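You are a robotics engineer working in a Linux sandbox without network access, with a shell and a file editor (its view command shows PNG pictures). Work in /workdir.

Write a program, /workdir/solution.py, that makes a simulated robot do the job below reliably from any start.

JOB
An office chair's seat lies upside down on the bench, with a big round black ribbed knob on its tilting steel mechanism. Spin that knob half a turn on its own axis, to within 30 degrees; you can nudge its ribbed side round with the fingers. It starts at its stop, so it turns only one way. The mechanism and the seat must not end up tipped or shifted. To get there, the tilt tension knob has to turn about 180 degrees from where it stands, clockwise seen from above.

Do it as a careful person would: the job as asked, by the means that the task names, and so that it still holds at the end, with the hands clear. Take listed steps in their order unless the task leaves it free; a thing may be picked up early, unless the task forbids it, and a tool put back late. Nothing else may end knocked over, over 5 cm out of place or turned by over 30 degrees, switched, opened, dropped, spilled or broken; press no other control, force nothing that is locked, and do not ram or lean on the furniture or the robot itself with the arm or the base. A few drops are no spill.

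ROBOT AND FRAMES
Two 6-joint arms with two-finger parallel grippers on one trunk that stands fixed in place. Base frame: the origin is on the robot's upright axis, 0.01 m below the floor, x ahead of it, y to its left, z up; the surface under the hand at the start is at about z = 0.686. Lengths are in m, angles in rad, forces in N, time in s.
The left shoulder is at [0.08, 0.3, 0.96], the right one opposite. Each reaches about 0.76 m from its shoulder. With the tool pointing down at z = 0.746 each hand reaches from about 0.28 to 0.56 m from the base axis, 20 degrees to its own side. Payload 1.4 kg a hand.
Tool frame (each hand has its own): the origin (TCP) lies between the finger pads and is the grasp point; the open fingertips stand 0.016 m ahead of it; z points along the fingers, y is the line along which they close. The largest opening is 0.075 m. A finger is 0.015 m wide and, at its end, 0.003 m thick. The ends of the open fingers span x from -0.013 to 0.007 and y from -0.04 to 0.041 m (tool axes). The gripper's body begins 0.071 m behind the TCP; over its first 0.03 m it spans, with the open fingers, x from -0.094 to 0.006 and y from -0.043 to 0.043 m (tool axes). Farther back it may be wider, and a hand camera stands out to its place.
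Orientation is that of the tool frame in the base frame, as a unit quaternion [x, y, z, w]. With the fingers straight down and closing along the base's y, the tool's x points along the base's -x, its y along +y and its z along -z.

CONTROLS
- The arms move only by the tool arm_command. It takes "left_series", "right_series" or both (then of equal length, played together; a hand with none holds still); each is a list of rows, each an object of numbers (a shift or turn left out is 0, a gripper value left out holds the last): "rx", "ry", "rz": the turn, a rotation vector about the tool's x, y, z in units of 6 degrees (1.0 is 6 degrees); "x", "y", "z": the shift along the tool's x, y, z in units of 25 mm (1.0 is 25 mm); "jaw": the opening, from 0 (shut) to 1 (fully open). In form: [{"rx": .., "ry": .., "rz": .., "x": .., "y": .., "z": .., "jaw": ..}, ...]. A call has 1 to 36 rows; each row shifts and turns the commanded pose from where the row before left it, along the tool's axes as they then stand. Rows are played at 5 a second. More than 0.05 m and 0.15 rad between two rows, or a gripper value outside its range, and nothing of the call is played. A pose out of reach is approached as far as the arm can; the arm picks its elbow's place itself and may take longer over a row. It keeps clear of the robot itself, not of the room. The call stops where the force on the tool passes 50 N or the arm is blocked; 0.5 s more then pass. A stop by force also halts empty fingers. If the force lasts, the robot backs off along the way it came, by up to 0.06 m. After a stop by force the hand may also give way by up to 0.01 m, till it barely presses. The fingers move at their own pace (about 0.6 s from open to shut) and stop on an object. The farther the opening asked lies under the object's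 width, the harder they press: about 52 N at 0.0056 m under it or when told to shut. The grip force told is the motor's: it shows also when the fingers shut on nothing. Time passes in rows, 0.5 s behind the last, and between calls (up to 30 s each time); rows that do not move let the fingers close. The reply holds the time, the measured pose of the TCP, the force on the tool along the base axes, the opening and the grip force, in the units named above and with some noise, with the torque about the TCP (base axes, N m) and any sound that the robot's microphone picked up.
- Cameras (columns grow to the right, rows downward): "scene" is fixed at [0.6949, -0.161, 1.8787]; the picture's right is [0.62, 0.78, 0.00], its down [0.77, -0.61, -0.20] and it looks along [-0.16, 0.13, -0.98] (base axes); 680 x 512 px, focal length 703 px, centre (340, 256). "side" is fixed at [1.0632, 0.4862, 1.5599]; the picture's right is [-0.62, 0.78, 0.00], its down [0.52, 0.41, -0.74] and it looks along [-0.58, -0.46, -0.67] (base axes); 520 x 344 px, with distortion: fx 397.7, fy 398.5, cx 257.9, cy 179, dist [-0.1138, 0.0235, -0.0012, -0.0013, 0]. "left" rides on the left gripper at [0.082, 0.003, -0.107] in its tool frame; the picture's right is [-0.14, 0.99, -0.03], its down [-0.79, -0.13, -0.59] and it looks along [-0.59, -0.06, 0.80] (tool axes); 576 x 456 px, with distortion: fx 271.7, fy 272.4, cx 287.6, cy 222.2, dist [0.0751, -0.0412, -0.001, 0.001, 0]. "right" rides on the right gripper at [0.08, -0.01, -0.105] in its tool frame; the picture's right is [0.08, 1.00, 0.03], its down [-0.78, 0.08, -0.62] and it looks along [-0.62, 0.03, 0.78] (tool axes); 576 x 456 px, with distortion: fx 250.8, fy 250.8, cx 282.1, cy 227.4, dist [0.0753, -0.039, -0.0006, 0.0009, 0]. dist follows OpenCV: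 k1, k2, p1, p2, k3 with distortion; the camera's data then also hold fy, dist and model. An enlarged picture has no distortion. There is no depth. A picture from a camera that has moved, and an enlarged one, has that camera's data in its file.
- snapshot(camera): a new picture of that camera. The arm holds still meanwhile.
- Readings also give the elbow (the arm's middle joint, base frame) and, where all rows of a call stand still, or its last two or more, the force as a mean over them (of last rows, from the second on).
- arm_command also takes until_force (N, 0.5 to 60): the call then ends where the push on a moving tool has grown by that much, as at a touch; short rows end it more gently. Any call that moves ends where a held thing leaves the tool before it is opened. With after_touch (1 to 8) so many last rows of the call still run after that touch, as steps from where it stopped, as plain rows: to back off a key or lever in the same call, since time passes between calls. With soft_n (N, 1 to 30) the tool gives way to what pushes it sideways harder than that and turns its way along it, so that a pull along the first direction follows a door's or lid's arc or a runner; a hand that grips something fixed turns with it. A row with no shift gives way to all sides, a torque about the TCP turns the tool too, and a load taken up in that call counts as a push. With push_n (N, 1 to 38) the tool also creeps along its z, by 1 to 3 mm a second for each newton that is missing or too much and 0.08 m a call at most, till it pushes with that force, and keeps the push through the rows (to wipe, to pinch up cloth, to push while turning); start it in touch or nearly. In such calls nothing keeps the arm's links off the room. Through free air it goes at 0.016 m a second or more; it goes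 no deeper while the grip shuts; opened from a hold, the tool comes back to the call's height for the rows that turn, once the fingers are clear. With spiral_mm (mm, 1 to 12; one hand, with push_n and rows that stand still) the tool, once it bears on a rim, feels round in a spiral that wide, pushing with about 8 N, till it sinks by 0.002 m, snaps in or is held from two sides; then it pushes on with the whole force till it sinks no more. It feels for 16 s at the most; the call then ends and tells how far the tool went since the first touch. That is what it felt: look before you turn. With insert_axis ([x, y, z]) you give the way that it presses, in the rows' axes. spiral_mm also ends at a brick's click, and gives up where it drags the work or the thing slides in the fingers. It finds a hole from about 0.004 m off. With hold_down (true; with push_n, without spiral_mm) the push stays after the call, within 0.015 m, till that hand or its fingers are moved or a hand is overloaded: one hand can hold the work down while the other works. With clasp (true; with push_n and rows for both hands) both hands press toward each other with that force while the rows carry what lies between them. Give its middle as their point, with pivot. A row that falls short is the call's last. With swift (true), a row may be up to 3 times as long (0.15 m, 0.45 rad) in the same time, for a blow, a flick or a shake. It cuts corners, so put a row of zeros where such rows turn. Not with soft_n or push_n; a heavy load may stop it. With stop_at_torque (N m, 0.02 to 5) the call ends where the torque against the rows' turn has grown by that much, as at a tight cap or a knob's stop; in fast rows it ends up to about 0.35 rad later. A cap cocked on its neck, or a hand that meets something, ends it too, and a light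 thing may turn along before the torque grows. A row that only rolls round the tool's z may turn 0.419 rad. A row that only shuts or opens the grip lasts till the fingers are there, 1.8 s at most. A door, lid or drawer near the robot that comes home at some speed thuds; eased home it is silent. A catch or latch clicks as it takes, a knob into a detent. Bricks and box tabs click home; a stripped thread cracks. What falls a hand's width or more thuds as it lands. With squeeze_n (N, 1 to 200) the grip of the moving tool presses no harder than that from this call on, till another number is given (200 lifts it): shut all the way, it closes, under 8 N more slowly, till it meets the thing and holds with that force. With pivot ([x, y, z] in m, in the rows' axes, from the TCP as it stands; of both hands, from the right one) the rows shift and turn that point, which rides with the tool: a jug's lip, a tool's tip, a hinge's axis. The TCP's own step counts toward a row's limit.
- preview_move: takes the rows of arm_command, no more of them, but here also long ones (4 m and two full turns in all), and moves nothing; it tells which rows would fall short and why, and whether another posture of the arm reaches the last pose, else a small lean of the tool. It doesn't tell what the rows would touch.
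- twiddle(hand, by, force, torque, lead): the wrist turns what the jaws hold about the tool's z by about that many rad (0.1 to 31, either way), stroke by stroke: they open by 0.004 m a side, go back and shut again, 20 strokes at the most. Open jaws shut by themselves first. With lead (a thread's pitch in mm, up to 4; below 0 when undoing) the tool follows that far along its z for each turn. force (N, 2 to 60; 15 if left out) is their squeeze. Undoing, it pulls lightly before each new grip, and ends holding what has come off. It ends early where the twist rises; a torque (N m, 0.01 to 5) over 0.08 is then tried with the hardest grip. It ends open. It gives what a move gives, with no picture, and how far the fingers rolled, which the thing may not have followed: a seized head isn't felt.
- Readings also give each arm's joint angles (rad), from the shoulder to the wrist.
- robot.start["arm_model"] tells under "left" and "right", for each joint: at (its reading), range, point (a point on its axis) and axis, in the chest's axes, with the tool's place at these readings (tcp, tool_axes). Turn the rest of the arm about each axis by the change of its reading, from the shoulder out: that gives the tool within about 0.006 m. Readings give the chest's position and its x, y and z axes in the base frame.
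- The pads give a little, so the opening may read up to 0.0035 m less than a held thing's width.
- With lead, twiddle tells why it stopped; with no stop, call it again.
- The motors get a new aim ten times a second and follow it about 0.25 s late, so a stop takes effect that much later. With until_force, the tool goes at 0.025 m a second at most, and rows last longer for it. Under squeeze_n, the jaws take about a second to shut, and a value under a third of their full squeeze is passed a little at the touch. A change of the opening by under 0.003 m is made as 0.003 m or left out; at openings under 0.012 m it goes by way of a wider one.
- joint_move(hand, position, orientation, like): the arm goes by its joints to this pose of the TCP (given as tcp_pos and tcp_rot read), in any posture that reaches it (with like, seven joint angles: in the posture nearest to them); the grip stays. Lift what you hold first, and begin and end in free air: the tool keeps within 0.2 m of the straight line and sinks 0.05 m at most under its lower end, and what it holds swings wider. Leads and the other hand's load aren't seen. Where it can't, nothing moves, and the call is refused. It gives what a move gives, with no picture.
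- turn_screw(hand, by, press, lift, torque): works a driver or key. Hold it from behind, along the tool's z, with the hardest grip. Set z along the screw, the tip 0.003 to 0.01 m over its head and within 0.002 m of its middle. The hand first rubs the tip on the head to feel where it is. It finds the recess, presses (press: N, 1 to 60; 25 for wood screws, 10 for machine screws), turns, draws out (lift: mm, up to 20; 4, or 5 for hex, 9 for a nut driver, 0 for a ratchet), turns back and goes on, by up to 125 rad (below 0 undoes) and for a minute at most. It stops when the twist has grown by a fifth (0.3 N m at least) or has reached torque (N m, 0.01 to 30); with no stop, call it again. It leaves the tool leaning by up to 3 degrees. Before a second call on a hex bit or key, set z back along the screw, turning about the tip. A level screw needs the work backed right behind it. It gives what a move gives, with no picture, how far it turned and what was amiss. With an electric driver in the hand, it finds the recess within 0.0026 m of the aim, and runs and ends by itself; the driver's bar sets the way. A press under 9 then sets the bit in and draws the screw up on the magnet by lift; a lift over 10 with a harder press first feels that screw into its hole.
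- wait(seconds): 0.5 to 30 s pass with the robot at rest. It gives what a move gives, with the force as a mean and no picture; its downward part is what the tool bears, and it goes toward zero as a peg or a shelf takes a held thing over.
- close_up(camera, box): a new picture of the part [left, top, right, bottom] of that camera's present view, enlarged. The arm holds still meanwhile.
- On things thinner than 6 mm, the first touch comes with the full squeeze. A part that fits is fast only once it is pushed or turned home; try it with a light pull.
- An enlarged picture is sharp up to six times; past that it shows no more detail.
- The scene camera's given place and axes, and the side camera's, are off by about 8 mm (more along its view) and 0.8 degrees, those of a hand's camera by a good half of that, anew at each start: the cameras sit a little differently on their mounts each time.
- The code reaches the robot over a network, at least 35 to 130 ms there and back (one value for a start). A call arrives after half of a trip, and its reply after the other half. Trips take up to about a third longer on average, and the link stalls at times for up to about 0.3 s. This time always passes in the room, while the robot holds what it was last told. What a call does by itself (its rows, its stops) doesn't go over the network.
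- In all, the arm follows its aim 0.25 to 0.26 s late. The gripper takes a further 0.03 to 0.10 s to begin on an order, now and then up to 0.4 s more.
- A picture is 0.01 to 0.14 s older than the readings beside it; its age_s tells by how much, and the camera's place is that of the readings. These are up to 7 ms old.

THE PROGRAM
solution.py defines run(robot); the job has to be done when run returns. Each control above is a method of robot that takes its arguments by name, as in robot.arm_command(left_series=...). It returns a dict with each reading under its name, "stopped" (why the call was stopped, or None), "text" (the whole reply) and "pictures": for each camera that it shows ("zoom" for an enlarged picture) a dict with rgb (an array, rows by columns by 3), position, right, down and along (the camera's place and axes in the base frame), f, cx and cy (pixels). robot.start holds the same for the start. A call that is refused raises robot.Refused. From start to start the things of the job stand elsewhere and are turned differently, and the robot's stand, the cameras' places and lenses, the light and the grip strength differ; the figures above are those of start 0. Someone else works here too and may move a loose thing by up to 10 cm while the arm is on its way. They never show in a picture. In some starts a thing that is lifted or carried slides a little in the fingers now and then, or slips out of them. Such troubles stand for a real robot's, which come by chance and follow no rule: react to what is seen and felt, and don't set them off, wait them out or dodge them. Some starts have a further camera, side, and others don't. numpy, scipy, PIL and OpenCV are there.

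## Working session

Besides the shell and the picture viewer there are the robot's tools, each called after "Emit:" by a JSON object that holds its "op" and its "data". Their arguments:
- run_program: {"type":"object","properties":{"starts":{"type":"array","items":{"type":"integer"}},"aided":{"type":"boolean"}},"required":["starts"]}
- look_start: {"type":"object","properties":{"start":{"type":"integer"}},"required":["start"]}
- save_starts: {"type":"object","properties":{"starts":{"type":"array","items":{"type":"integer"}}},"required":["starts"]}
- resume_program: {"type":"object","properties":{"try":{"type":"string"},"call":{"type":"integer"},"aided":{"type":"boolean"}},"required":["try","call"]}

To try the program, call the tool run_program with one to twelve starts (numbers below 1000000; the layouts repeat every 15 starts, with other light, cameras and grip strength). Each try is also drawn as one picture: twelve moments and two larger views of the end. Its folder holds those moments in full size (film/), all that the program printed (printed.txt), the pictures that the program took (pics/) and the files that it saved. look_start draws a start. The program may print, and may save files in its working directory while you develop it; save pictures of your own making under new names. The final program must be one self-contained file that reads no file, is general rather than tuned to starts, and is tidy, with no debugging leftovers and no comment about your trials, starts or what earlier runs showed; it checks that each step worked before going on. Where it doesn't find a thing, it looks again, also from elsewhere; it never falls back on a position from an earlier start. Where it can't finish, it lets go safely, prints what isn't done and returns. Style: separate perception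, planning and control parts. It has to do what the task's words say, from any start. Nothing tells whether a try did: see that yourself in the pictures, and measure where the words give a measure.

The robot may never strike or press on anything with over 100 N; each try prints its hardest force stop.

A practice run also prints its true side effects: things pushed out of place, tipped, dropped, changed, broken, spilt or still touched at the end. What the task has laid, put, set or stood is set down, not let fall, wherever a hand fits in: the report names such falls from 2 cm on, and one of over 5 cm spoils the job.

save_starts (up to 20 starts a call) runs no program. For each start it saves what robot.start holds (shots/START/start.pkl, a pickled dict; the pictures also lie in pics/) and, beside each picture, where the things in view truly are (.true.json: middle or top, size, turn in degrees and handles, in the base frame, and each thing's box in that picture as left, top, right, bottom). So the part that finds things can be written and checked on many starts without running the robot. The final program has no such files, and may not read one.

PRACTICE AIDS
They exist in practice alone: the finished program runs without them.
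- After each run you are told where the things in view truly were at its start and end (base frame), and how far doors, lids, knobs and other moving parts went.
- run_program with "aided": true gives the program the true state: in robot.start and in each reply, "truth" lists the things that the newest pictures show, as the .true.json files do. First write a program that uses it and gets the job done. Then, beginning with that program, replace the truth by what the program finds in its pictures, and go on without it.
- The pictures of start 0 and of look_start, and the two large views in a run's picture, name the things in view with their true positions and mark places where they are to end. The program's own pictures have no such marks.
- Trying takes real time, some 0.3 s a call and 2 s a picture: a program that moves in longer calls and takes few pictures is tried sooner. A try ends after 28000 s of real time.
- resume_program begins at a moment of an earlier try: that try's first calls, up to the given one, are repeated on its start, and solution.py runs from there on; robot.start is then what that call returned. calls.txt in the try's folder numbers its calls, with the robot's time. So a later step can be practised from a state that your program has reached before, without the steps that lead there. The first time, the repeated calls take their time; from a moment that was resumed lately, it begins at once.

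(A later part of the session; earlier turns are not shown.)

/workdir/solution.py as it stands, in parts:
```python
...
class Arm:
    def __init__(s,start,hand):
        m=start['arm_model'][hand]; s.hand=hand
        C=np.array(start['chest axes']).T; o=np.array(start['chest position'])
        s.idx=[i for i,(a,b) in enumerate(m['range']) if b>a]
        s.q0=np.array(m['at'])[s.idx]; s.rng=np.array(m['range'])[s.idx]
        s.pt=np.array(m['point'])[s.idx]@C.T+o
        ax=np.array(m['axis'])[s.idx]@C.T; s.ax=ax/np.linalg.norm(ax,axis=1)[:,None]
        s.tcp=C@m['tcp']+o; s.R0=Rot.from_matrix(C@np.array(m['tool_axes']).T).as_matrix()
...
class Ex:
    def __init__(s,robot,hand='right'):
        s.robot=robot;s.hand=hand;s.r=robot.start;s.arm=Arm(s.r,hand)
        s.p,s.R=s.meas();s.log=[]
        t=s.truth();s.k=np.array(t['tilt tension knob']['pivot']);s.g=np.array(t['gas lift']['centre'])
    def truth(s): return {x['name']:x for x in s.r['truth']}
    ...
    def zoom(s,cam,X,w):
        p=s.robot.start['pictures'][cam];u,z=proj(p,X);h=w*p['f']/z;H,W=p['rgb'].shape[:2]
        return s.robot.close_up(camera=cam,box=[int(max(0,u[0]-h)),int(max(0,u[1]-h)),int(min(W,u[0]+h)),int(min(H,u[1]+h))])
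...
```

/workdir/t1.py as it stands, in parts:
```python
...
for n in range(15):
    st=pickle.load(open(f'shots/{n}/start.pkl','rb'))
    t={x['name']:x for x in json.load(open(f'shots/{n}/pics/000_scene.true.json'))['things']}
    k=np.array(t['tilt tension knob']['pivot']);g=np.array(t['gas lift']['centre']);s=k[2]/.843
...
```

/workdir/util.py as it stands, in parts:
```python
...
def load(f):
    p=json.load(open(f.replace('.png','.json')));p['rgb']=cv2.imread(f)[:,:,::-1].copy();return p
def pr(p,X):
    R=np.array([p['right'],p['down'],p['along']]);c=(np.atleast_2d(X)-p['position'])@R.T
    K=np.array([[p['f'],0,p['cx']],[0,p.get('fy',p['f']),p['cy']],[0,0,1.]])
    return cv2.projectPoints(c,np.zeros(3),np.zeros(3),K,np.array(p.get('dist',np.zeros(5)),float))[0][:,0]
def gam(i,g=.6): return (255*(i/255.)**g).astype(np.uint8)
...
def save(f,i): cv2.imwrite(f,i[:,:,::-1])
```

View /workdir/a.png

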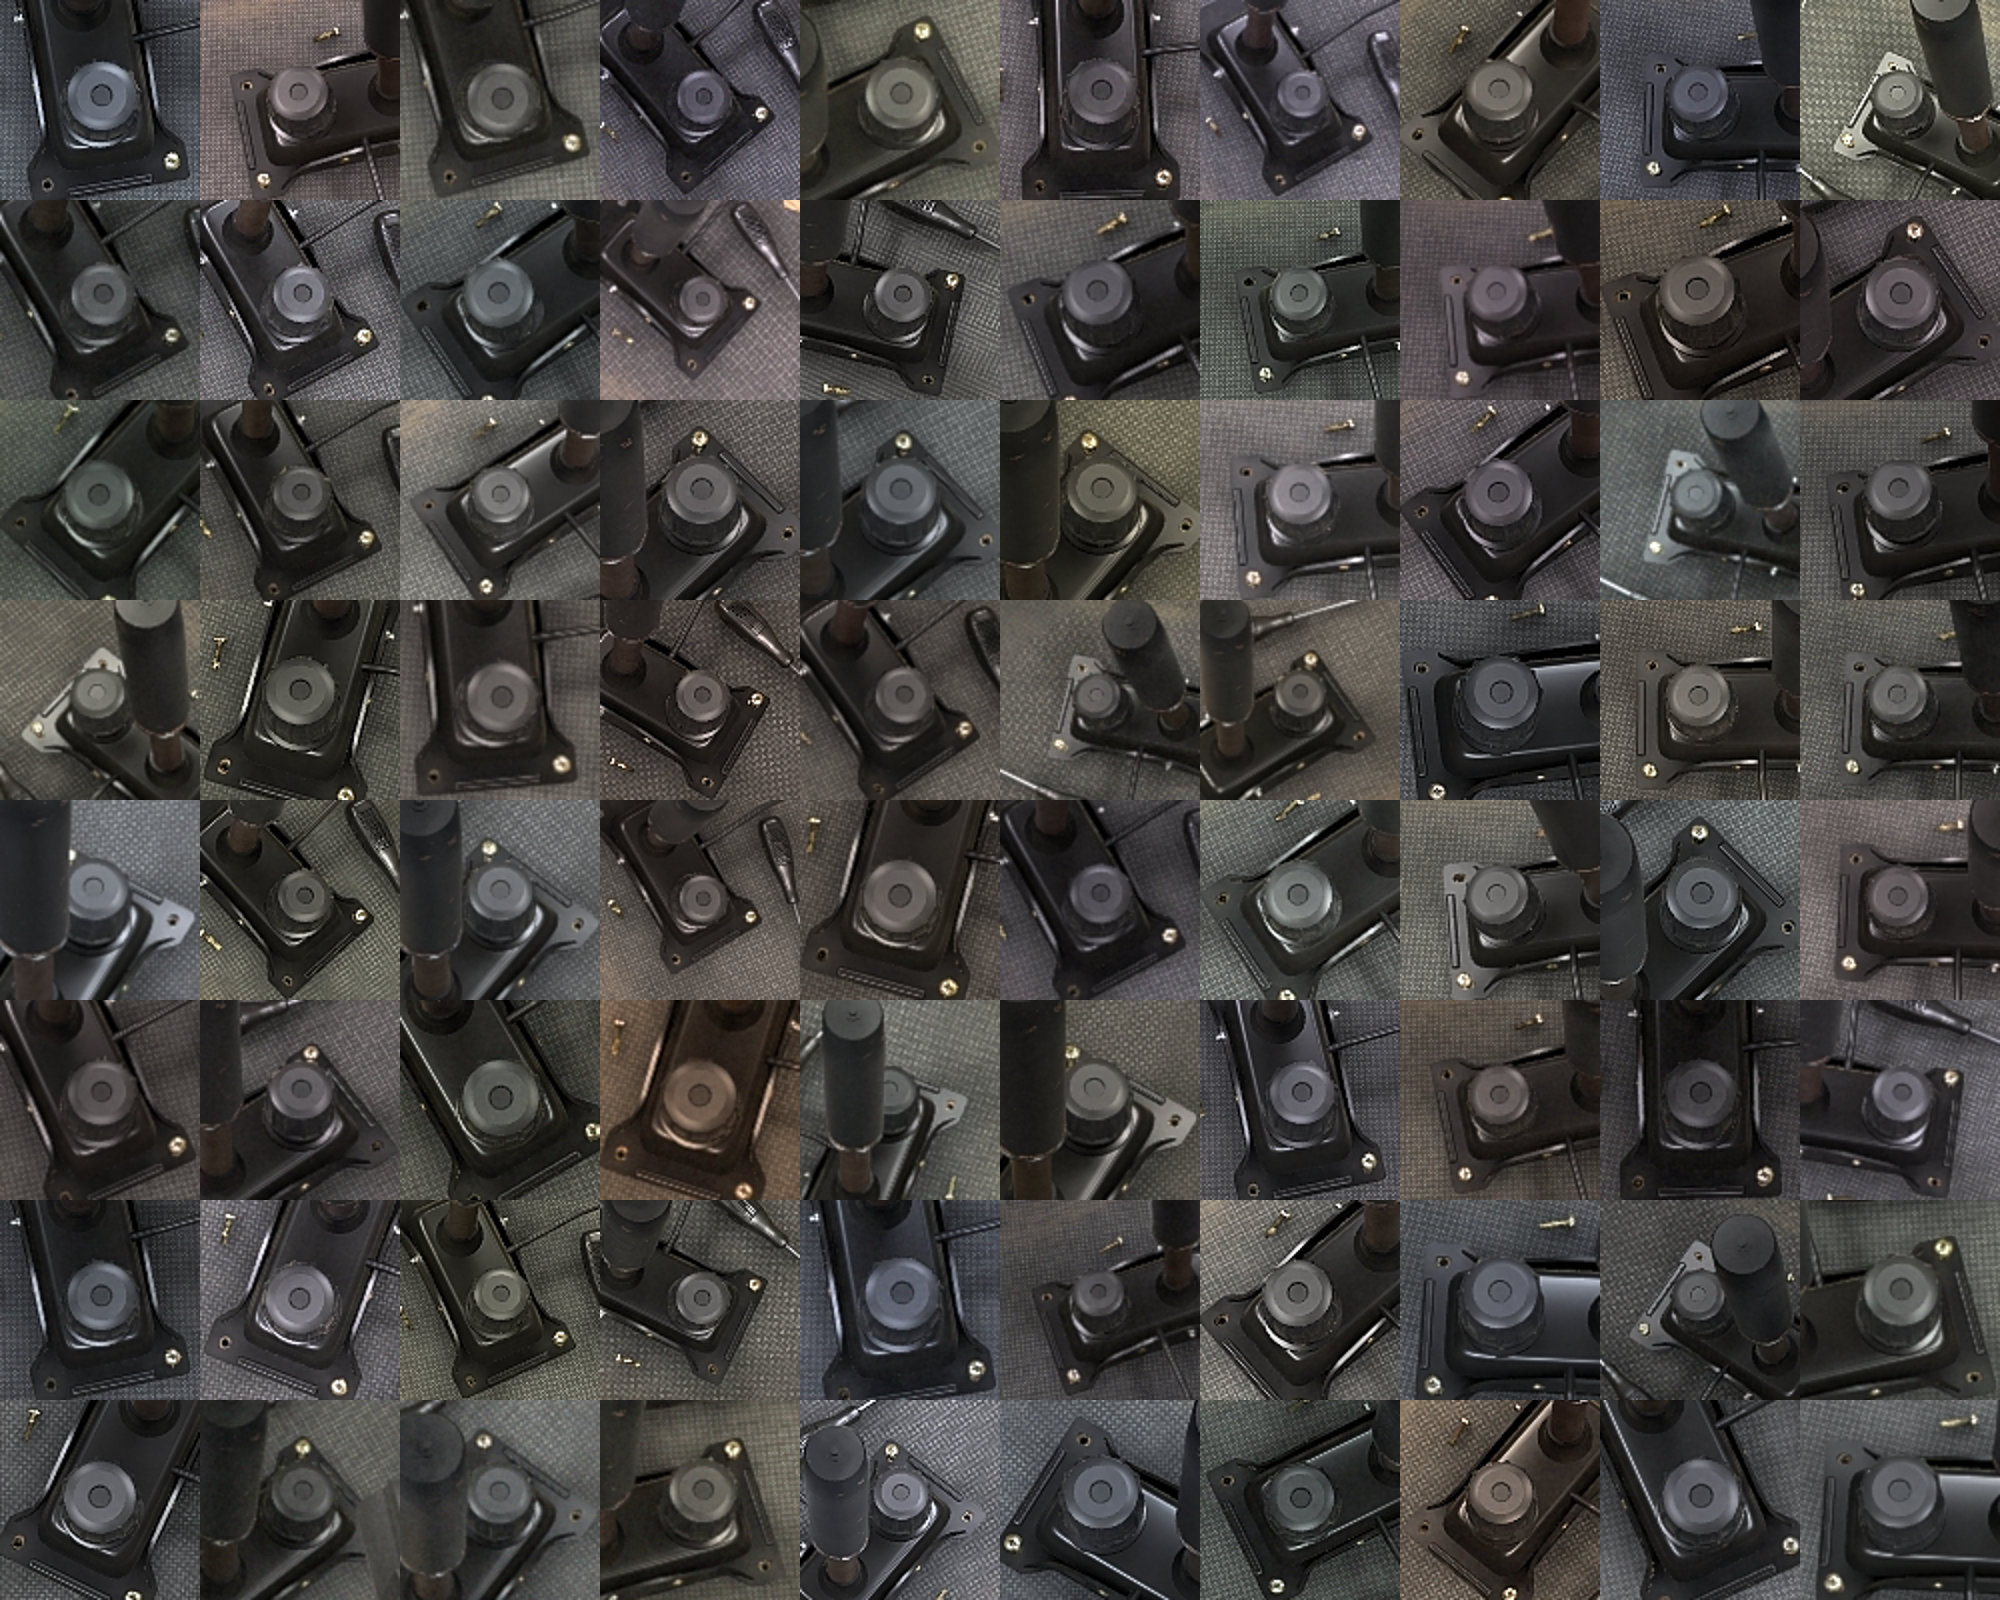

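```bash
cd /workdir; cat > t3.py <<'E'
from util import *
def plane(p,O,a,b,ua,ub,s=4000):
    U,V=np.meshgrid(np.arange(*ua,1/s),np.arange(*ub,1/s))
    P=O+U[...,None]*a+V[...,None]*b;uv=pr(p,P.reshape(-1,3)).reshape(*U.shape,2).astype(np.float32)
    i=gam(cv2.remap(p['rgb'],uv[...,0],uv[...,1],cv2.INTER_CUBIC))
    for x in range(0,i.shape[1],s//100):
        for y in range(0,i.shape[0],s//100): cv2.circle(i,(x,y),1,(255,0,0),-1)
    cv2.circle(i,(int(-ua[0]*s),int(-ub[0]*s)),3,(0,255,0),-1)
    return i
k=np.array([.585+.0100,-.04-.0043,.843]);a=np.radians(151.1);ex=np.array([np.cos(a),np.sin(a),0]);ey=np.cross([0,0,1],ex)
if __name__=='__main__':
  p=load('runs/002_start0/pics/002_zoom.png')
  i1=plane(p,k+[0,0,-.081],ex,-ey,(-.08,.22),(-.12,.12),4000)
  p=load('runs/002_start0/pics/004_zoom.png');k=np.array([.585,-.04,.843])
  i2=plane(p,k,ex,np.array([0,0,-1.]),(-.06,.14),(-.38,.1),2000)
  p=load('runs/002_start0/pics/005_zoom.png')
  i3=plane(p,k,ex,np.array([0,0,-1.]),(-.06,.14),(-.38,.1),2000)
  save('a.png',np.hstack([i1,i2,i3]))
E
python t3.py
```

```text
(no output)
```

View /workdir/a.png

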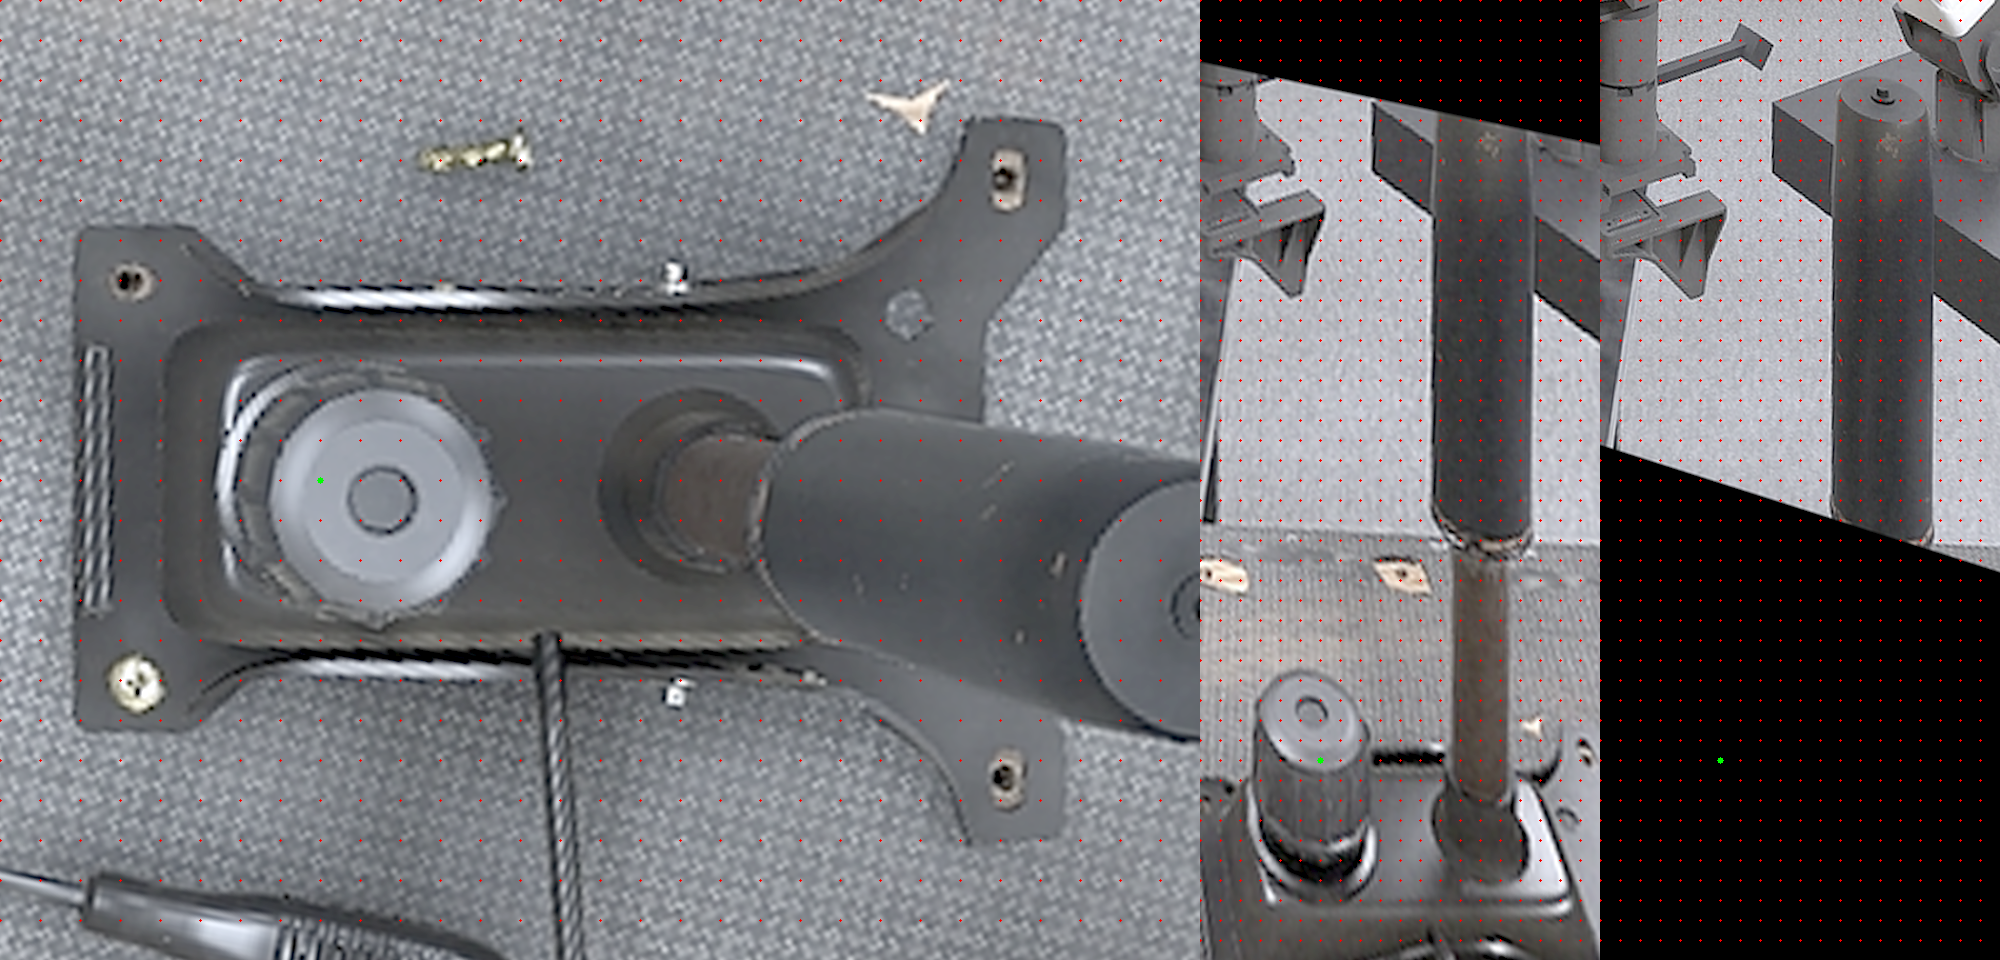

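```bash
cd /workdir; mkdir -p src; cat > src/a_head.py <<'E'
"""Turn the tilt tension knob of an upturned office chair half a turn clockwise.

The gas lift stands right beside the knob and the knob is out of reach from above, so one hand takes
its ribbed side from the side and works it round like a ratchet: grip, swing about the knob's axis,
let go, swing back. The hand's camera centres the fingers and counts the ribs that go by.

Lengths are in m and angles in rad; places are in the base frame unless said otherwise.
"""
from dataclasses import dataclass, replace
from itertools import product
from typing import NamedTuple

import cv2
import numpy as np
from scipy.ndimage import gaussian_filter1d, maximum_filter
from scipy.spatial.transform import Rotation

DEG = np.pi / 180
UP = np.array([0.0, 0.0, 1.0])


class Failed(Exception):
    """A step of the job didn't work."""


# ======================================================================================== geometry

def unit(v):
    return v / np.linalg.norm(v, axis=-1, keepdims=True)


def heading(angle):
    """Level unit vector(s) at this angle from the x axis."""
    return np.stack([np.cos(angle), np.sin(angle), np.zeros_like(angle)], axis=-1)


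def bearing(v):
    return float(np.arctan2(v[1], v[0]))


def wrap(angle, period=2 * np.pi):
    return (angle + period / 2) % period - period / 2


def turn(rotvec):
    return cv2.Rodrigues(np.asarray(rotvec, float))[0]


def rotvec(matrix):
    return Rotation.from_matrix(matrix).as_rotvec()


class Pose(NamedTuple):
    pos: np.ndarray
    rot: np.ndarray

    def to(self, other):
        """The shift and the turn (six numbers, base axes) that lead to the other pose."""
        return np.r_[other.pos - self.pos, rotvec(other.rot @ self.rot.T)]

    def moved(self, step):
        return Pose(self.pos + step[:3], turn(step[3:]) @ self.rot)


# The mechanism's shape at scale 1, in its own frame: the origin is in the knob, x points to the gas lift.
KNOB_RADIUS = 0.0282
LIFT_OFFSET = 0.085
COLUMN_RADIUS, TUBE_RADIUS = 0.0135, 0.0245
TUBE_FOOT, TUBE_TOP = 0.120, 0.328
PLATE_LEVEL = -0.081
LEVER = np.linspace([0.05, -0.04, -0.055], [0.08, -0.20, -0.040], 9)


@dataclass(frozen=True)
class Work:
    """Where the mechanism is and how big. lean is its seeming tilt, which is the arm's reading error."""
    knob: np.ndarray
    yaw: float
    scale: float
    lean: tuple = (0.0, 0.0, 0.0)

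    @property
    def axes(self):
        return turn(self.lean) @ turn(self.yaw * UP)

    def to_base(self, points):
        return self.knob + self.scale * np.asarray(points) @ self.axes.T

    def to_own(self, points):
        return (points - self.knob) @ self.axes / self.scale

    def rescaled(self, scale, eye):
        """The mechanism of another size that looks the same from the eye."""
        return replace(self, knob=eye + (self.knob - eye) * scale / self.scale, scale=scale)

E
cat > src/c_plan.py <<'E'

# ======================================================================================== planning

MAX_OPENING = 0.075
GRIP_BACK = 0.003        # the TCP stays this far short of the knob's axis
PITCHES = np.array([20, 24, 28]) * DEG
STROKE = 20 * DEG        # less than the ribs' pitch, so that counting them is unambiguous
AZIMUTH_STEP = 2.5 * DEG


class ArmModel:
    """Kinematics and outline of one arm."""

    def __init__(self, start, side):
        model = start["arm_model"][side]
        chest, origin = np.array(start["chest axes"]), np.array(start["chest position"])
        self.side = side
        self.used = [i for i, (low, high) in enumerate(model["range"]) if high > low]
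        self.rest = np.array(model["at"])[self.used]
        self.low, self.high = np.array(model["range"])[self.used].T
        self.points = np.array(model["point"])[self.used] @ chest + origin
        self.axes = unit(np.array(model["axis"])[self.used] @ chest)
        self.tool = Pose(np.array(model["tcp"]) @ chest + origin,
                         turn(rotvec((np.array(model["tool_axes"]) @ chest).T)))
        picture = start["pictures"][side]
        camera = np.array(picture["position"]) - 0.0125 * np.array(picture["along"])
        self.hand_balls = self._hand_balls((camera - self.tool.pos) @ self.tool.rot)

    @staticmethod
    def _hand_balls(camera):
        """Balls (x, y, z, radius; tool frame) that outline the open hand and its camera."""
        balls = [(*camera, 0.015)] + [(-0.044, 0, z, 0.035) for z in (-0.11, -0.15, -0.185)]
        for z, back, y in [(0.016, -0.003, 0.041), (-0.012, -0.029, 0.049), (-0.04, -0.055, 0.058),
                           (-0.055, -0.094, 0.063), (-0.071, -0.094, 0.063), (-0.087, -0.094, 0.043)]:
            balls += [(x, sign * y, z, 0) for x in np.linspace(0.006, back, 6) for sign in (-1, 1)]
        return np.array(balls)

    def forward(self, joints):
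        """The tool's pose, and a point and the direction of each joint's axis."""
        rot, shift, points, axes = np.eye(3), np.zeros(3), [], []
        for point, axis, angle in zip(self.points, self.axes, joints - self.rest):
            points.append(rot @ point + shift)
            axes.append(rot @ axis)
            rot = rot @ turn(axis * angle)
            shift = points[-1] - rot @ point
        return Pose(rot @ self.tool.pos + shift, rot @ self.tool.rot), np.array(points), np.array(axes)

    def inverse(self, goal):
        """Joint angles for this pose in the arm's usual posture, or None."""
        joints = self.rest
        for _ in range(30):
            pose, points, axes = self.forward(joints)
            error = pose.to(goal) * [1, 1, 1, 0.2, 0.2, 0.2]
            if np.linalg.norm(error) < 2e-4:
                return joints
            jacobian = np.vstack([np.cross(axes, pose.pos - points).T, 0.2 * axes.T])
            step = jacobian.T @ np.linalg.solve(jacobian @ jacobian.T + 1e-4 * np.eye(6), error)
            joints = np.clip(joints + step * min(1, 0.3 / np.abs(step).max()), self.low, self.high)
        return None

    def balls(self, joints):
        """Centres and radii of balls that outline the arm and the hand."""
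        pose, points, _ = self.forward(joints)
        links = np.vstack([np.linspace(points[1], points[2], 5), np.linspace(points[2], points[3], 7), points[4]])
        return (np.vstack([pose.pos + self.hand_balls[:, :3] @ pose.rot.T, links]),
                np.r_[self.hand_balls[:, 3], np.full(len(links), 0.06)])

    def slack(self, joints):
        """About how far the tool can go before the arm is stretched out or a joint is at its end."""
        _, (_, shoulder, elbow, wrist, *_), _ = self.forward(joints)
        length = np.linalg.norm
        reach = length(elbow - shoulder) + length(wrist - elbow) - length(wrist - shoulder)
        return min(reach, 0.1 * np.minimum(joints - self.low, self.high - joints).min())


def clearance(arm, joints, work):
    """The arm's least distance from the gas lift, the lever and the seat."""
    centres, radii = arm.balls(joints)
    own = work.to_own(centres)
    off_axis = np.hypot(own[:, 0] - LIFT_OFFSET, own[:, 1])

    def from_cylinder(radius, foot, top):
        beyond = np.maximum(foot - own[:, 2], own[:, 2] - top)
        return np.hypot(np.maximum(off_axis - radius, 0), np.maximum(beyond, 0))

    gaps = [from_cylinder(COLUMN_RADIUS, PLATE_LEVEL, TUBE_FOOT),
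            from_cylinder(TUBE_RADIUS, TUBE_FOOT, TUBE_TOP),
            np.linalg.norm(own[:, None] - LEVER, axis=2).min(axis=1) - 0.012,
            own[:, 2] - PLATE_LEVEL - 0.003]
    return float((np.min(gaps, axis=0) * work.scale - radii).min())


def facing(work, azimuth, pitch, back=GRIP_BACK, lift=0.0):
    """The pose that points at the knob's axis from this azimuth, pitched down, with the jaws level."""
    lean, out = turn(work.lean), heading(azimuth)
    along = -out * np.cos(pitch) - UP * np.sin(pitch)
    across = np.cross(out, UP)
    return Pose(work.knob + lean @ (back * out + lift * UP),
                lean @ np.column_stack([np.cross(across, along), across, along]))


def room_at(arm, pose, works):
    """The smaller of the pose's clearance and the arm's slack there; below 0 if it is out of reach."""
    joints = arm.inverse(pose)
    if joints is None:
        return -1.0
    return min(arm.slack(joints), *(clearance(arm, joints, work) for work in works))


def azimuths_for(arm, work, step):
    return bearing(arm.points[0] - work.knob) + np.arange(-80 * DEG, 80 * DEG, step)


class Swing(NamedTuple):
    """The hand grips at azimuth and swings clockwise from there; room is what it has to spare."""
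    room: float
    azimuth: float
    pitch: float


def plan_swing(arm, work):
    """The swing with the most room between the gas lift and the end of the arm's reach."""
    azimuths = azimuths_for(arm, work, AZIMUTH_STEP)
    span = round(STROKE / AZIMUTH_STEP)
    swings = []
    for pitch in PITCHES:
        room = [room_at(arm, facing(work, azimuth, pitch), [work]) for azimuth in azimuths]
        swings += [Swing(min(room[i - span:i + 1]), azimuths[i], pitch) for i in range(span, len(room))]
    return max(swings)


def plan_lookouts(arm, work, sizes, azimuth):
    """Poses that show the mechanism to the hand's camera and are clear of it at all of these sizes."""
    poses = []
    for back, lift, pitch in [(0.16, 0.14, 45 * DEG), (0.20, 0.17, 40 * DEG), (0.13, 0.18, 55 * DEG)]:
        nearest_first = sorted(azimuths_for(arm, work, 5 * DEG), key=lambda a: abs(wrap(a - azimuth)))
        options = (facing(work, a, pitch, back, lift) for a in nearest_first)
        poses += [pose for pose in options if room_at(arm, pose, sizes) > 0.03][:1]
    return poses


def plan_path(arm, joints, goal, works, other_arm):
    """Poses that lead to the goal clear of the work and of the other arm's balls."""
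    end = arm.inverse(goal)
    if end is None:
        raise Failed("the %s arm can't reach the pose it needs" % arm.side)

    def room(at):
        centres, radii = arm.balls(at)
        apart = np.linalg.norm(centres[:, None] - other_arm[0], axis=2) - radii[:, None] - other_arm[1]
        return min(apart.min(), *(clearance(arm, at, work) for work in works))

    def withdrawn(pose, back, lift):
        inward = heading(bearing(arm.points[0] - pose.pos))
        return arm.inverse(Pose(pose.pos + back * inward + lift * UP, pose.rot))

    here = arm.forward(joints)[0]
    needed = min(0.04, 0.8 * room(joints), 0.8 * room(end))
    for back, lift in [(0, 0), (0, 0.06), (0.06, 0.06), (0.12, 0.03), (0.12, 0.12)]:
        stops = [joints, withdrawn(here, back, lift), withdrawn(goal, back, lift), end]
        if any(stop is None for stop in stops):
            continue
        way = np.vstack([np.linspace(a, b, 2 + int(np.abs(b - a).max() / 0.07))[1:]
                         for a, b in zip(stops, stops[1:])])
        if min(map(room, way)) >= needed:
            return [arm.forward(at)[0] for at in way]
    raise Failed("there is no clear way for the %s arm" % arm.side)

E
cat > src/d_ctrl.py <<'E'

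# ========================================================================================= control

class Hand:
    """Moves one hand to poses in the base frame, making up for the soft joints' lag."""

    def __init__(self, robot, side):
        self.robot, self.side = robot, side
        self.model = ArmModel(robot.start, side)
        self.reading = robot.start
        self.aim = self.pose          # the commanded pose, which the rows go on from
        self.lead = np.zeros(6)       # how far the command has to lie beyond the wanted pose

    def read(self, name):
        return np.array(self.reading["%s_%s" % (self.side, name)], float)

    @property
    def pose(self):
        return Pose(self.read("tcp_pos"), Rotation.from_quat(self.read("tcp_rot")).as_matrix())

    @property
    def joints(self):
        return self.read("joint angles")[self.model.used]

    def _send(self, rows, **options):
        self.reading = self.robot.arm_command(**{self.side + "_series": rows}, **options)
        if self.reading["stopped"]:
            self.aim, self.lead = self.pose, np.zeros(6)
            raise Failed("the %s hand was stopped: %s" % (self.side, self.reading["stopped"]))

    def follow(self, poses, shift=0.008, twist=0.04):
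        """Go through the poses, by at most this shift and twist a row."""
        rows = []
        for pose in poses:
            step = self.aim.to(pose.moved(self.lead))
            count = 1 + int(max(np.linalg.norm(step[:3]) / shift, np.linalg.norm(step[3:]) / twist))
            for _ in range(count):
                own = np.r_[step[:3] @ self.aim.rot / 0.025, step[3:] @ self.aim.rot / (6 * DEG)] / count
                rows.append(dict(zip(("x", "y", "z", "rx", "ry", "rz"), own.tolist())))
                self.aim = self.aim.moved(step / count)
        for first in range(0, len(rows), 36):
            self._send(rows[first:first + 36])

    def travel(self, path):
        self.follow(path, shift=0.03, twist=0.12)
        if np.linalg.norm(self.pose.pos - path[-1].pos) > 0.04:
            raise Failed("the %s hand didn't get where it was sent" % self.side)

    def settle(self, goal, within=0.002):
        """Go to a nearby pose and work off what the hand falls short of it."""
        self.follow([goal])
        for _ in range(3):
            error = self.pose.to(goal)
            if np.linalg.norm(error[:3]) < within:
                break
            most = np.repeat([0.02, 0.05], 3)
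            self.lead = np.clip(self.lead + error, -most, most)
            self.follow([goal])

    def shut(self, force):
        self._send([{"jaw": 0.0}], squeeze_n=force)
        return float(self.read("opening"))

    def open(self):
        self._send([{"jaw": 1.0}])

E
cat > e3.py <<'E'
import pickle,time
np.set_printoptions(precision=4,suppress=True,linewidth=200)
def zoom(robot,cam,p,X,w):
    R=np.array([p['right'],p['down'],p['along']]);c=R@(np.array(X)-p['position'])
    u=np.array([p['cx']+p['f']*c[0]/c[2],p['cy']+p['f']*c[1]/c[2]]);h=w*p['f']/c[2];H,W=p['rgb'].shape[:2]
    return robot.close_up(camera=cam,box=[int(max(0,u[0]-h)),int(max(0,u[1]-h)),int(min(W,u[0]+h)),int(min(H,u[1]+h))])['pictures']['zoom']
def run(robot):
    t={x['name']:x for x in robot.start['truth']}
    k=np.array(t['tilt tension knob']['pivot']);g=np.array(t['gas lift']['centre'])
    work=Work(k,bearing(g-k),t['gas lift']['size'][2]/.174);sc=robot.start['pictures']['scene'];eye=sc['position']
    out=dict(work=(work.knob,work.yaw,work.scale),scene=sc,zoom=zoom(robot,'scene',sc,work.to_base([.06,0,0.03]),.17),views=[])
    hands={s:Hand(robot,s) for s in ('left','right')}
    t0=time.time()
    sw,side=max((plan_swing(h.model,work),s) for s,h in hands.items());h=hands[side];o=hands['left' if side=='right' else 'right']
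    print(side,sw.room,sw.azimuth/DEG%360,sw.pitch/DEG,time.time()-t0)
    sizes=[work.rescaled(s,eye) for s in (.88,1.,1.18)]
    lo=plan_lookouts(h.model,work.rescaled(1.02,eye),sizes,sw.azimuth)
    print(len(lo),time.time()-t0)
    def look(w):
        p=robot.snapshot(camera=side)['pictures'][side]
        out['views'].append((tuple(h.pose),p,zoom(robot,side,p,k,w) if w else None));print(h.pose.to(h.aim),h.joints)
    h.travel(plan_path(h.model,h.joints,lo[0],sizes,o.model.balls(o.joints)));look(0)
    h.travel(plan_path(h.model,h.joints,facing(work,sw.azimuth,sw.pitch,.10,.04),[work],o.model.balls(o.joints)));look(.075)
    h.settle(facing(work,sw.azimuth,sw.pitch,.055,.01));look(.06)
    pickle.dump(out,open('data.pkl','wb'))
E
cat src/a_head.py src/c_plan.py src/d_ctrl.py e3.py > solution.py
cat > t4.py <<'E'
from solution import *
import json
for n in range(15):
    st=pickle.load(open(f'shots/{n}/start.pkl','rb'))
    t={x['name']:x for x in json.load(open(f'shots/{n}/pics/000_scene.true.json'))['things']}
    k=np.array(t['tilt tension knob']['pivot']);g=np.array(t['gas lift']['centre'])
    work=Work(k,bearing(g-k),t['gas lift']['size'][2]/.174);eye=st['pictures']['scene']['position']
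    A={s:ArmModel(st,s) for s in ('left','right')};t0=time.time()
    S={s:plan_swing(a,work) for s,a in A.items()};side=max(S,key=S.get);sw=S[side];a=A[side];o=A['left' if side=='right' else 'right']
    sizes=[work.rescaled(s,eye) for s in (.88,1.,1.18)]
    lo=plan_lookouts(a,work.rescaled(1.02,eye),sizes,sw.azimuth)
    try: path=len(plan_path(a,a.rest,lo[0],sizes,o.balls(o.rest)))
    except Exception as e: path=repr(e)
    print(n,side,'room %.1f az %.0f pitch %.0f'%(sw.room*1e3,sw.azimuth/DEG%360,sw.pitch/DEG),'other %.1f'%(min(s.room for s in S.values())*1e3),[l.pos for l in lo],path,[round(w.knob[2],2) for w in sizes],round(time.time()-t0,1))
E
python t4.py
```

```text
0 right room 19.3 az 271 pitch 20 other 0.0 [] IndexError('list index out of range') [np.float64(0.97), np.float64(0.84), np.float64(0.66)] 0.9
1 right room 10.7 az 261 pitch 20 other 0.0 [array([ 0.5649, -0.1965,  0.8807]), array([ 0.5548, -0.2352,  0.9107]), array([ 0.5617, -0.1641,  0.9207])] 26 [np.float64(0.89), np.float64(0.76), np.float64(0.58)] 1.0
2 right room 11.3 az 248 pitch 20 other 0.0 [] IndexError('list index out of range') [np.float64(1.08), np.float64(0.96), np.float64(0.77)] 1.3
3 right room 23.0 az 259 pitch 20 other -27.7 [] IndexError('list index out of range') [np.float64(1.15), np.float64(1.03), np.float64(0.86)] 1.2
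4 right room 19.7 az 254 pitch 20 other -13.5 [] IndexError('list index out of range') [np.float64(1.1), np.float64(0.98), np.float64(0.8)] 1.2
5 right room 9.9 az 274 pitch 24 other 0.0 [array([ 0.5409, -0.0714,  0.8626]), array([ 0.54  , -0.1114,  0.8926]), array([ 0.519 , -0.039 ,  0.9026])] 30 [np.float64(0.87), np.float64(0.74), np.float64(0.56)] 1.0
6 right room 11.1 az 268 pitch 20 other 0.0 [array([0.5176, 0.0162, 0.8889])] 18 [np.float64(0.9), np.float64(0.74), np.float64(0.49)] 1.0
7 left room 42.9 az 165 pitch 28 other 41.3 [] IndexError('list index out of range') [np.float64(1.11), np.float64(1.0), np.float64(0.84)] 0.9
8 right room 16.9 az 252 pitch 20 other -23.7 [] IndexError('list index out of range') [np.float64(1.09), np.float64(0.97), np.float64(0.8)] 1.3
9 right room 13.7 az 247 pitch 20 other -5.9 [] IndexError('list index out of range') [np.float64(1.13), np.float64(1.02), np.float64(0.85)] 1.3
10 right room 20.1 az 260 pitch 20 other -3.8 [] IndexError('list index out of range') [np.float64(1.14), np.float64(1.03), np.float64(0.86)] 1.1
11 right room 21.2 az 282 pitch 28 other 0.0 [array([ 0.5346, -0.2002,  0.8662]), array([ 0.5161, -0.239 ,  0.8962]), array([ 0.5354, -0.1702,  0.9062])] 30 [np.float64(0.87), np.float64(0.75), np.float64(0.56)] 0.9
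12 right room 13.5 az 272 pitch 20 other 0.0 [array([ 0.558 , -0.1347,  0.88  ]), array([ 0.5524, -0.1743,  0.91  ]), array([ 0.5402, -0.0999,  0.92  ])] 25 [np.float64(0.89), np.float64(0.76), np.float64(0.57)] 1.0
13 right room 9.5 az 258 pitch 20 other -6.0 [array([ 0.5897, -0.2076,  0.8858]), array([ 0.578 , -0.2458,  0.9158]), array([ 0.5675, -0.1648,  0.9258])] 25 [np.float64(0.9), np.float64(0.77), np.float64(0.57)] 1.1
14 right room 22.3 az 259 pitch 20 other -13.2 [] IndexError('list index out of range') [np.float64(1.12), np.float64(1.01), np.float64(0.84)] 1.1
```

```bash
cd /workdir; python - <<'E'
import re
def sub(f,a,b):
    s=open(f).read();assert a in s,(f,a);open(f,'w').write(s.replace(a,b))
sub('src/a_head.py','''    def rescaled(self, scale, eye):
        """The mechanism of another size that looks the same from the eye."""
        return replace(self, knob=eye + (self.knob - eye) * scale / self.scale, scale=scale)
''','''    def at_height(self, height, eye):
        """The mechanism with its knob at another height that looks the same from the eye."""
        ratio = (height - eye[2]) / (self.knob[2] - eye[2])
        return replace(self, knob=eye + (self.knob - eye) * ratio, scale=self.scale * ratio)
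''')
sub('src/c_plan.py','STROKE = 20 * DEG ','STROKE = 17.5 * DEG')
sub('src/c_plan.py','[20, 24, 28]','[20, 24, 28, 32]')
sub('src/c_plan.py','return min(reach, 0.1','return min(1.5 * reach, 0.1')
for f in ('e3.py','t4.py'):
    sub(f,'[work.rescaled(s,eye) for s in (.88,1.,1.18)]','[work.at_height(s,eye) for s in (.76,.86,.96)]')
    sub(f,'work.rescaled(1.02,eye)','sizes[1]')
E
cat src/a_head.py src/c_plan.py src/d_ctrl.py e3.py > solution.py; python t4.py | sed 's/np.float64//g; s/array//g'
```

```text
0 right room 19.3 az 274 pitch 20 other 0.0 [] IndexError('list index out of range') [(0.76), (0.86), (0.96)] 1.1
1 right room 11.8 az 266 pitch 24 other 0.0 [] IndexError('list index out of range') [(0.76), (0.86), (0.96)] 1.3
2 right room 14.7 az 248 pitch 20 other 0.0 [] IndexError('list index out of range') [(0.76), (0.86), (0.96)] 1.6
3 right room 24.9 az 259 pitch 24 other -23.3 [] IndexError('list index out of range') [(0.76), (0.86), (0.96)] 1.4
4 right room 20.7 az 254 pitch 20 other -8.9 [] IndexError('list index out of range') [(0.76), (0.86), (0.96)] 1.5
5 right room 12.1 az 274 pitch 24 other 0.0 [] IndexError('list index out of range') [(0.76), (0.86), (0.96)] 1.2
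6 right room 13.3 az 268 pitch 20 other 0.0 [] IndexError('list index out of range') [(0.76), (0.86), (0.96)] 1.2
7 left room 53.0 az 118 pitch 32 other 42.2 [] IndexError('list index out of range') [(0.76), (0.86), (0.96)] 1.0
8 right room 19.7 az 252 pitch 20 other -19.4 [] IndexError('list index out of range') [(0.76), (0.86), (0.96)] 1.6
9 right room 16.1 az 247 pitch 20 other -1.0 [] IndexError('list index out of range') [(0.76), (0.86), (0.96)] 1.6
10 right room 23.1 az 260 pitch 20 other 0.0 [] IndexError('list index out of range') [(0.76), (0.86), (0.96)] 1.3
11 right room 24.7 az 282 pitch 28 other 0.0 [] IndexError('list index out of range') [(0.76), (0.86), (0.96)] 1.1
12 right room 16.7 az 272 pitch 20 other 0.0 [] IndexError('list index out of range') [(0.76), (0.86), (0.96)] 1.3
13 right room 11.9 az 265 pitch 24 other -1.9 [] IndexError('list index out of range') [(0.76), (0.86), (0.96)] 1.4
14 right room 23.5 az 262 pitch 24 other -8.5 [] IndexError('list index out of range') [(0.76), (0.86), (0.96)] 1.4
```

```bash
cd /workdir; grep -n "sizes" t4.py e3.py; cat >> t4.py <<'E'
for az in range(200,280,20):
    p=facing(sizes[1],az*DEG,45*DEG,.16,.14);q=a.inverse(p);print(p.pos,q, q is not None and (a.slack(q),[clearance(a,q,w) for w in sizes]))
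print(sizes)
E
python t4.py | tail -5
```

```text
t4.py:10:    sizes=[work.at_height(s,eye) for s in (.76,.86,.96)]
t4.py:11:    lo=plan_lookouts(a,sizes[1],sizes,sw.azimuth)
t4.py:12:    try: path=len(plan_path(a,a.rest,lo[0],sizes,o.balls(o.rest)))
t4.py:14:    print(n,side,'room %.1f az %.0f pitch %.0f'%(sw.room*1e3,sw.azimuth/DEG%360,sw.pitch/DEG),'other %.1f'%(min(s.room for s in S.values())*1e3),[l.pos for l in lo],path,[round(w.knob[2],2) for w in sizes],round(time.time()-t0,1))
e3.py:16:    sizes=[work.at_height(s,eye) for s in (.76,.86,.96)]
e3.py:17:    lo=plan_lookouts(h.model,sizes[1],sizes,sw.azimuth)
e3.py:22:    h.travel(plan_path(h.model,h.joints,lo[0],sizes,o.model.balls(o.joints)));look(0)
[ 0.4785 -0.1183  1.    ] [0.4235 0.1757 1.7098 0.4721 1.6234 0.0527] (np.float64(0.1063813191392543), [0.06807611314602471, 0.04546382707067474, 0.022109971952137805])
[ 0.5063 -0.1664  1.    ] [ 0.2022  0.2568  1.5979  0.5655  1.2276 -0.3654] (np.float64(0.09703995393860594), [0.10482726274984645, 0.07874704486274936, 0.022109971952137805])
[ 0.5489 -0.2021  1.    ] [ 0.0514  0.5607  1.1302  0.9526  0.9355 -0.8291] (np.float64(0.05833304206552196), [0.13873707958046044, 0.11256072745361058, 0.022109971952137805])
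[ 0.6011 -0.2211  1.    ] None False
[Work(knob=array([ 0.648 , -0.0418,  0.76  ]), yaw=2.5773244647318614, scale=np.float64(1.2620370705273856), lean=(0.0, 0.0, 0.0)), Work(knob=array([ 0.6289, -0.0636,  0.86  ]), yaw=2.5773244647318614, scale=np.float64(1.1573645093158582), lean=(0.0, 0.0, 0.0)), Work(knob=array([ 0.6098, -0.0854,  0.96  ]), yaw=2.5773244647318614, scale=np.float64(1.0526919481043309), lean=(0.0, 0.0, 0.0))]
```

```bash
cd /workdir; cat > ed.py <<'E'
def sub(f,a,b):
    s=open(f).read();assert s.count(a)==1,(f,a,s.count(a));open(f,'w').write(s.replace(a,b))
E
python - <<'E'
from ed import sub
sub('src/c_plan.py','''        pose, points, _ = self.forward(joints)
        links = np.vstack([np.linspace(points[1], points[2], 5), np.linspace(points[2], points[3], 7), points[4]])
''','''        pose, (_, shoulder, elbow, wrist, neck, _), _ = self.forward(joints)
        links = np.vstack([(shoulder + elbow) / 2, np.linspace(elbow, wrist, 7), neck])
''')
sub('src/c_plan.py','return max(swings)','return max(swings, key=lambda swing: swing.room - 0.002 * abs(swing.azimuth - azimuths.mean()))')
E
head -14 t4.py > t; mv t t4.py
cat src/a_head.py src/c_plan.py src/d_ctrl.py e3.py > solution.py; python t4.py | sed 's/np.float64//g; s/array//g'
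```

```text
0 right room 19.3 az 266 pitch 20 other 0.0 [([ 0.535 , -0.1934,  1.    ]), ([ 0.5058, -0.2248,  1.03  ]), ([ 0.5143, -0.1499,  1.04  ])] 27 [(0.76), (0.86), (0.96)] 1.2
1 right room 11.8 az 266 pitch 24 other 0.0 [([ 0.562 , -0.1561,  1.    ]), ([ 0.5466, -0.193 ,  1.03  ])] 22 [(0.76), (0.86), (0.96)] 1.4
2 right room 14.7 az 248 pitch 20 other 0.0 [([ 0.5744, -0.1063,  1.    ]), ([ 0.5645, -0.1481,  1.03  ])] 27 [(0.76), (0.86), (0.96)] 1.7
3 right room 24.9 az 259 pitch 24 other -23.3 [([ 0.5543, -0.2398,  1.    ]), ([ 0.5219, -0.268 ,  1.03  ])] 24 [(0.76), (0.86), (0.96)] 1.5
4 right room 20.7 az 254 pitch 20 other -8.9 [([ 0.5769, -0.1705,  1.    ]), ([ 0.5563, -0.2048,  1.03  ])] 19 [(0.76), (0.86), (0.96)] 1.6
5 right room 12.1 az 274 pitch 24 other 0.0 [([ 0.5395, -0.0876,  1.    ]), ([ 0.5293, -0.1263,  1.03  ]), ([ 0.4887, -0.0252,  1.04  ])] 26 [(0.76), (0.86), (0.96)] 1.3
6 right room 13.3 az 268 pitch 20 other 0.0 [([ 0.5368, -0.0645,  1.    ]), ([ 0.524 , -0.1024,  1.03  ])] 19 [(0.76), (0.86), (0.96)] 1.4
7 left room 52.9 az 133 pitch 32 other 42.1 [([0.4582, 0.104 , 1.    ]), ([0.4307, 0.133 , 1.03  ]), ([0.4788, 0.0822, 1.04  ])] 16 [(0.76), (0.86), (0.96)] 1.1
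8 right room 19.7 az 252 pitch 20 other -19.4 [([ 0.5743, -0.1962,  1.    ]), ([ 0.5672, -0.2386,  1.03  ])] 28 [(0.76), (0.86), (0.96)] 1.7
9 right room 16.1 az 247 pitch 20 other -1.0 [([ 0.5833, -0.1428,  1.    ]), ([ 0.5751, -0.185 ,  1.03  ])] 19 [(0.76), (0.86), (0.96)] 1.7
10 right room 23.1 az 260 pitch 20 other 0.0 [([ 0.5643, -0.1404,  1.    ]), ([ 0.5498, -0.1777,  1.03  ])] 21 [(0.76), (0.86), (0.96)] 1.5
11 right room 24.7 az 282 pitch 28 other 0.0 [([ 0.4955, -0.2331,  1.    ]), ([ 0.4524, -0.2597,  1.03  ]), ([ 0.472 , -0.1911,  1.04  ])] 27 [(0.76), (0.86), (0.96)] 1.2
12 right room 16.7 az 272 pitch 20 other 0.0 [([ 0.5525, -0.1074,  1.    ]), ([ 0.5405, -0.1456,  1.03  ])] 21 [(0.76), (0.86), (0.96)] 1.3
13 right room 11.9 az 265 pitch 24 other -1.9 [([ 0.5589, -0.2167,  1.    ]), ([ 0.5277, -0.2462,  1.03  ]), ([ 0.5324, -0.1647,  1.04  ])] 23 [(0.76), (0.86), (0.96)] 1.5
14 right room 23.5 az 262 pitch 24 other -8.5 [([ 0.5551, -0.2056,  1.    ]), ([ 0.5367, -0.2411,  1.03  ])] 26 [(0.76), (0.86), (0.96)] 1.4
```

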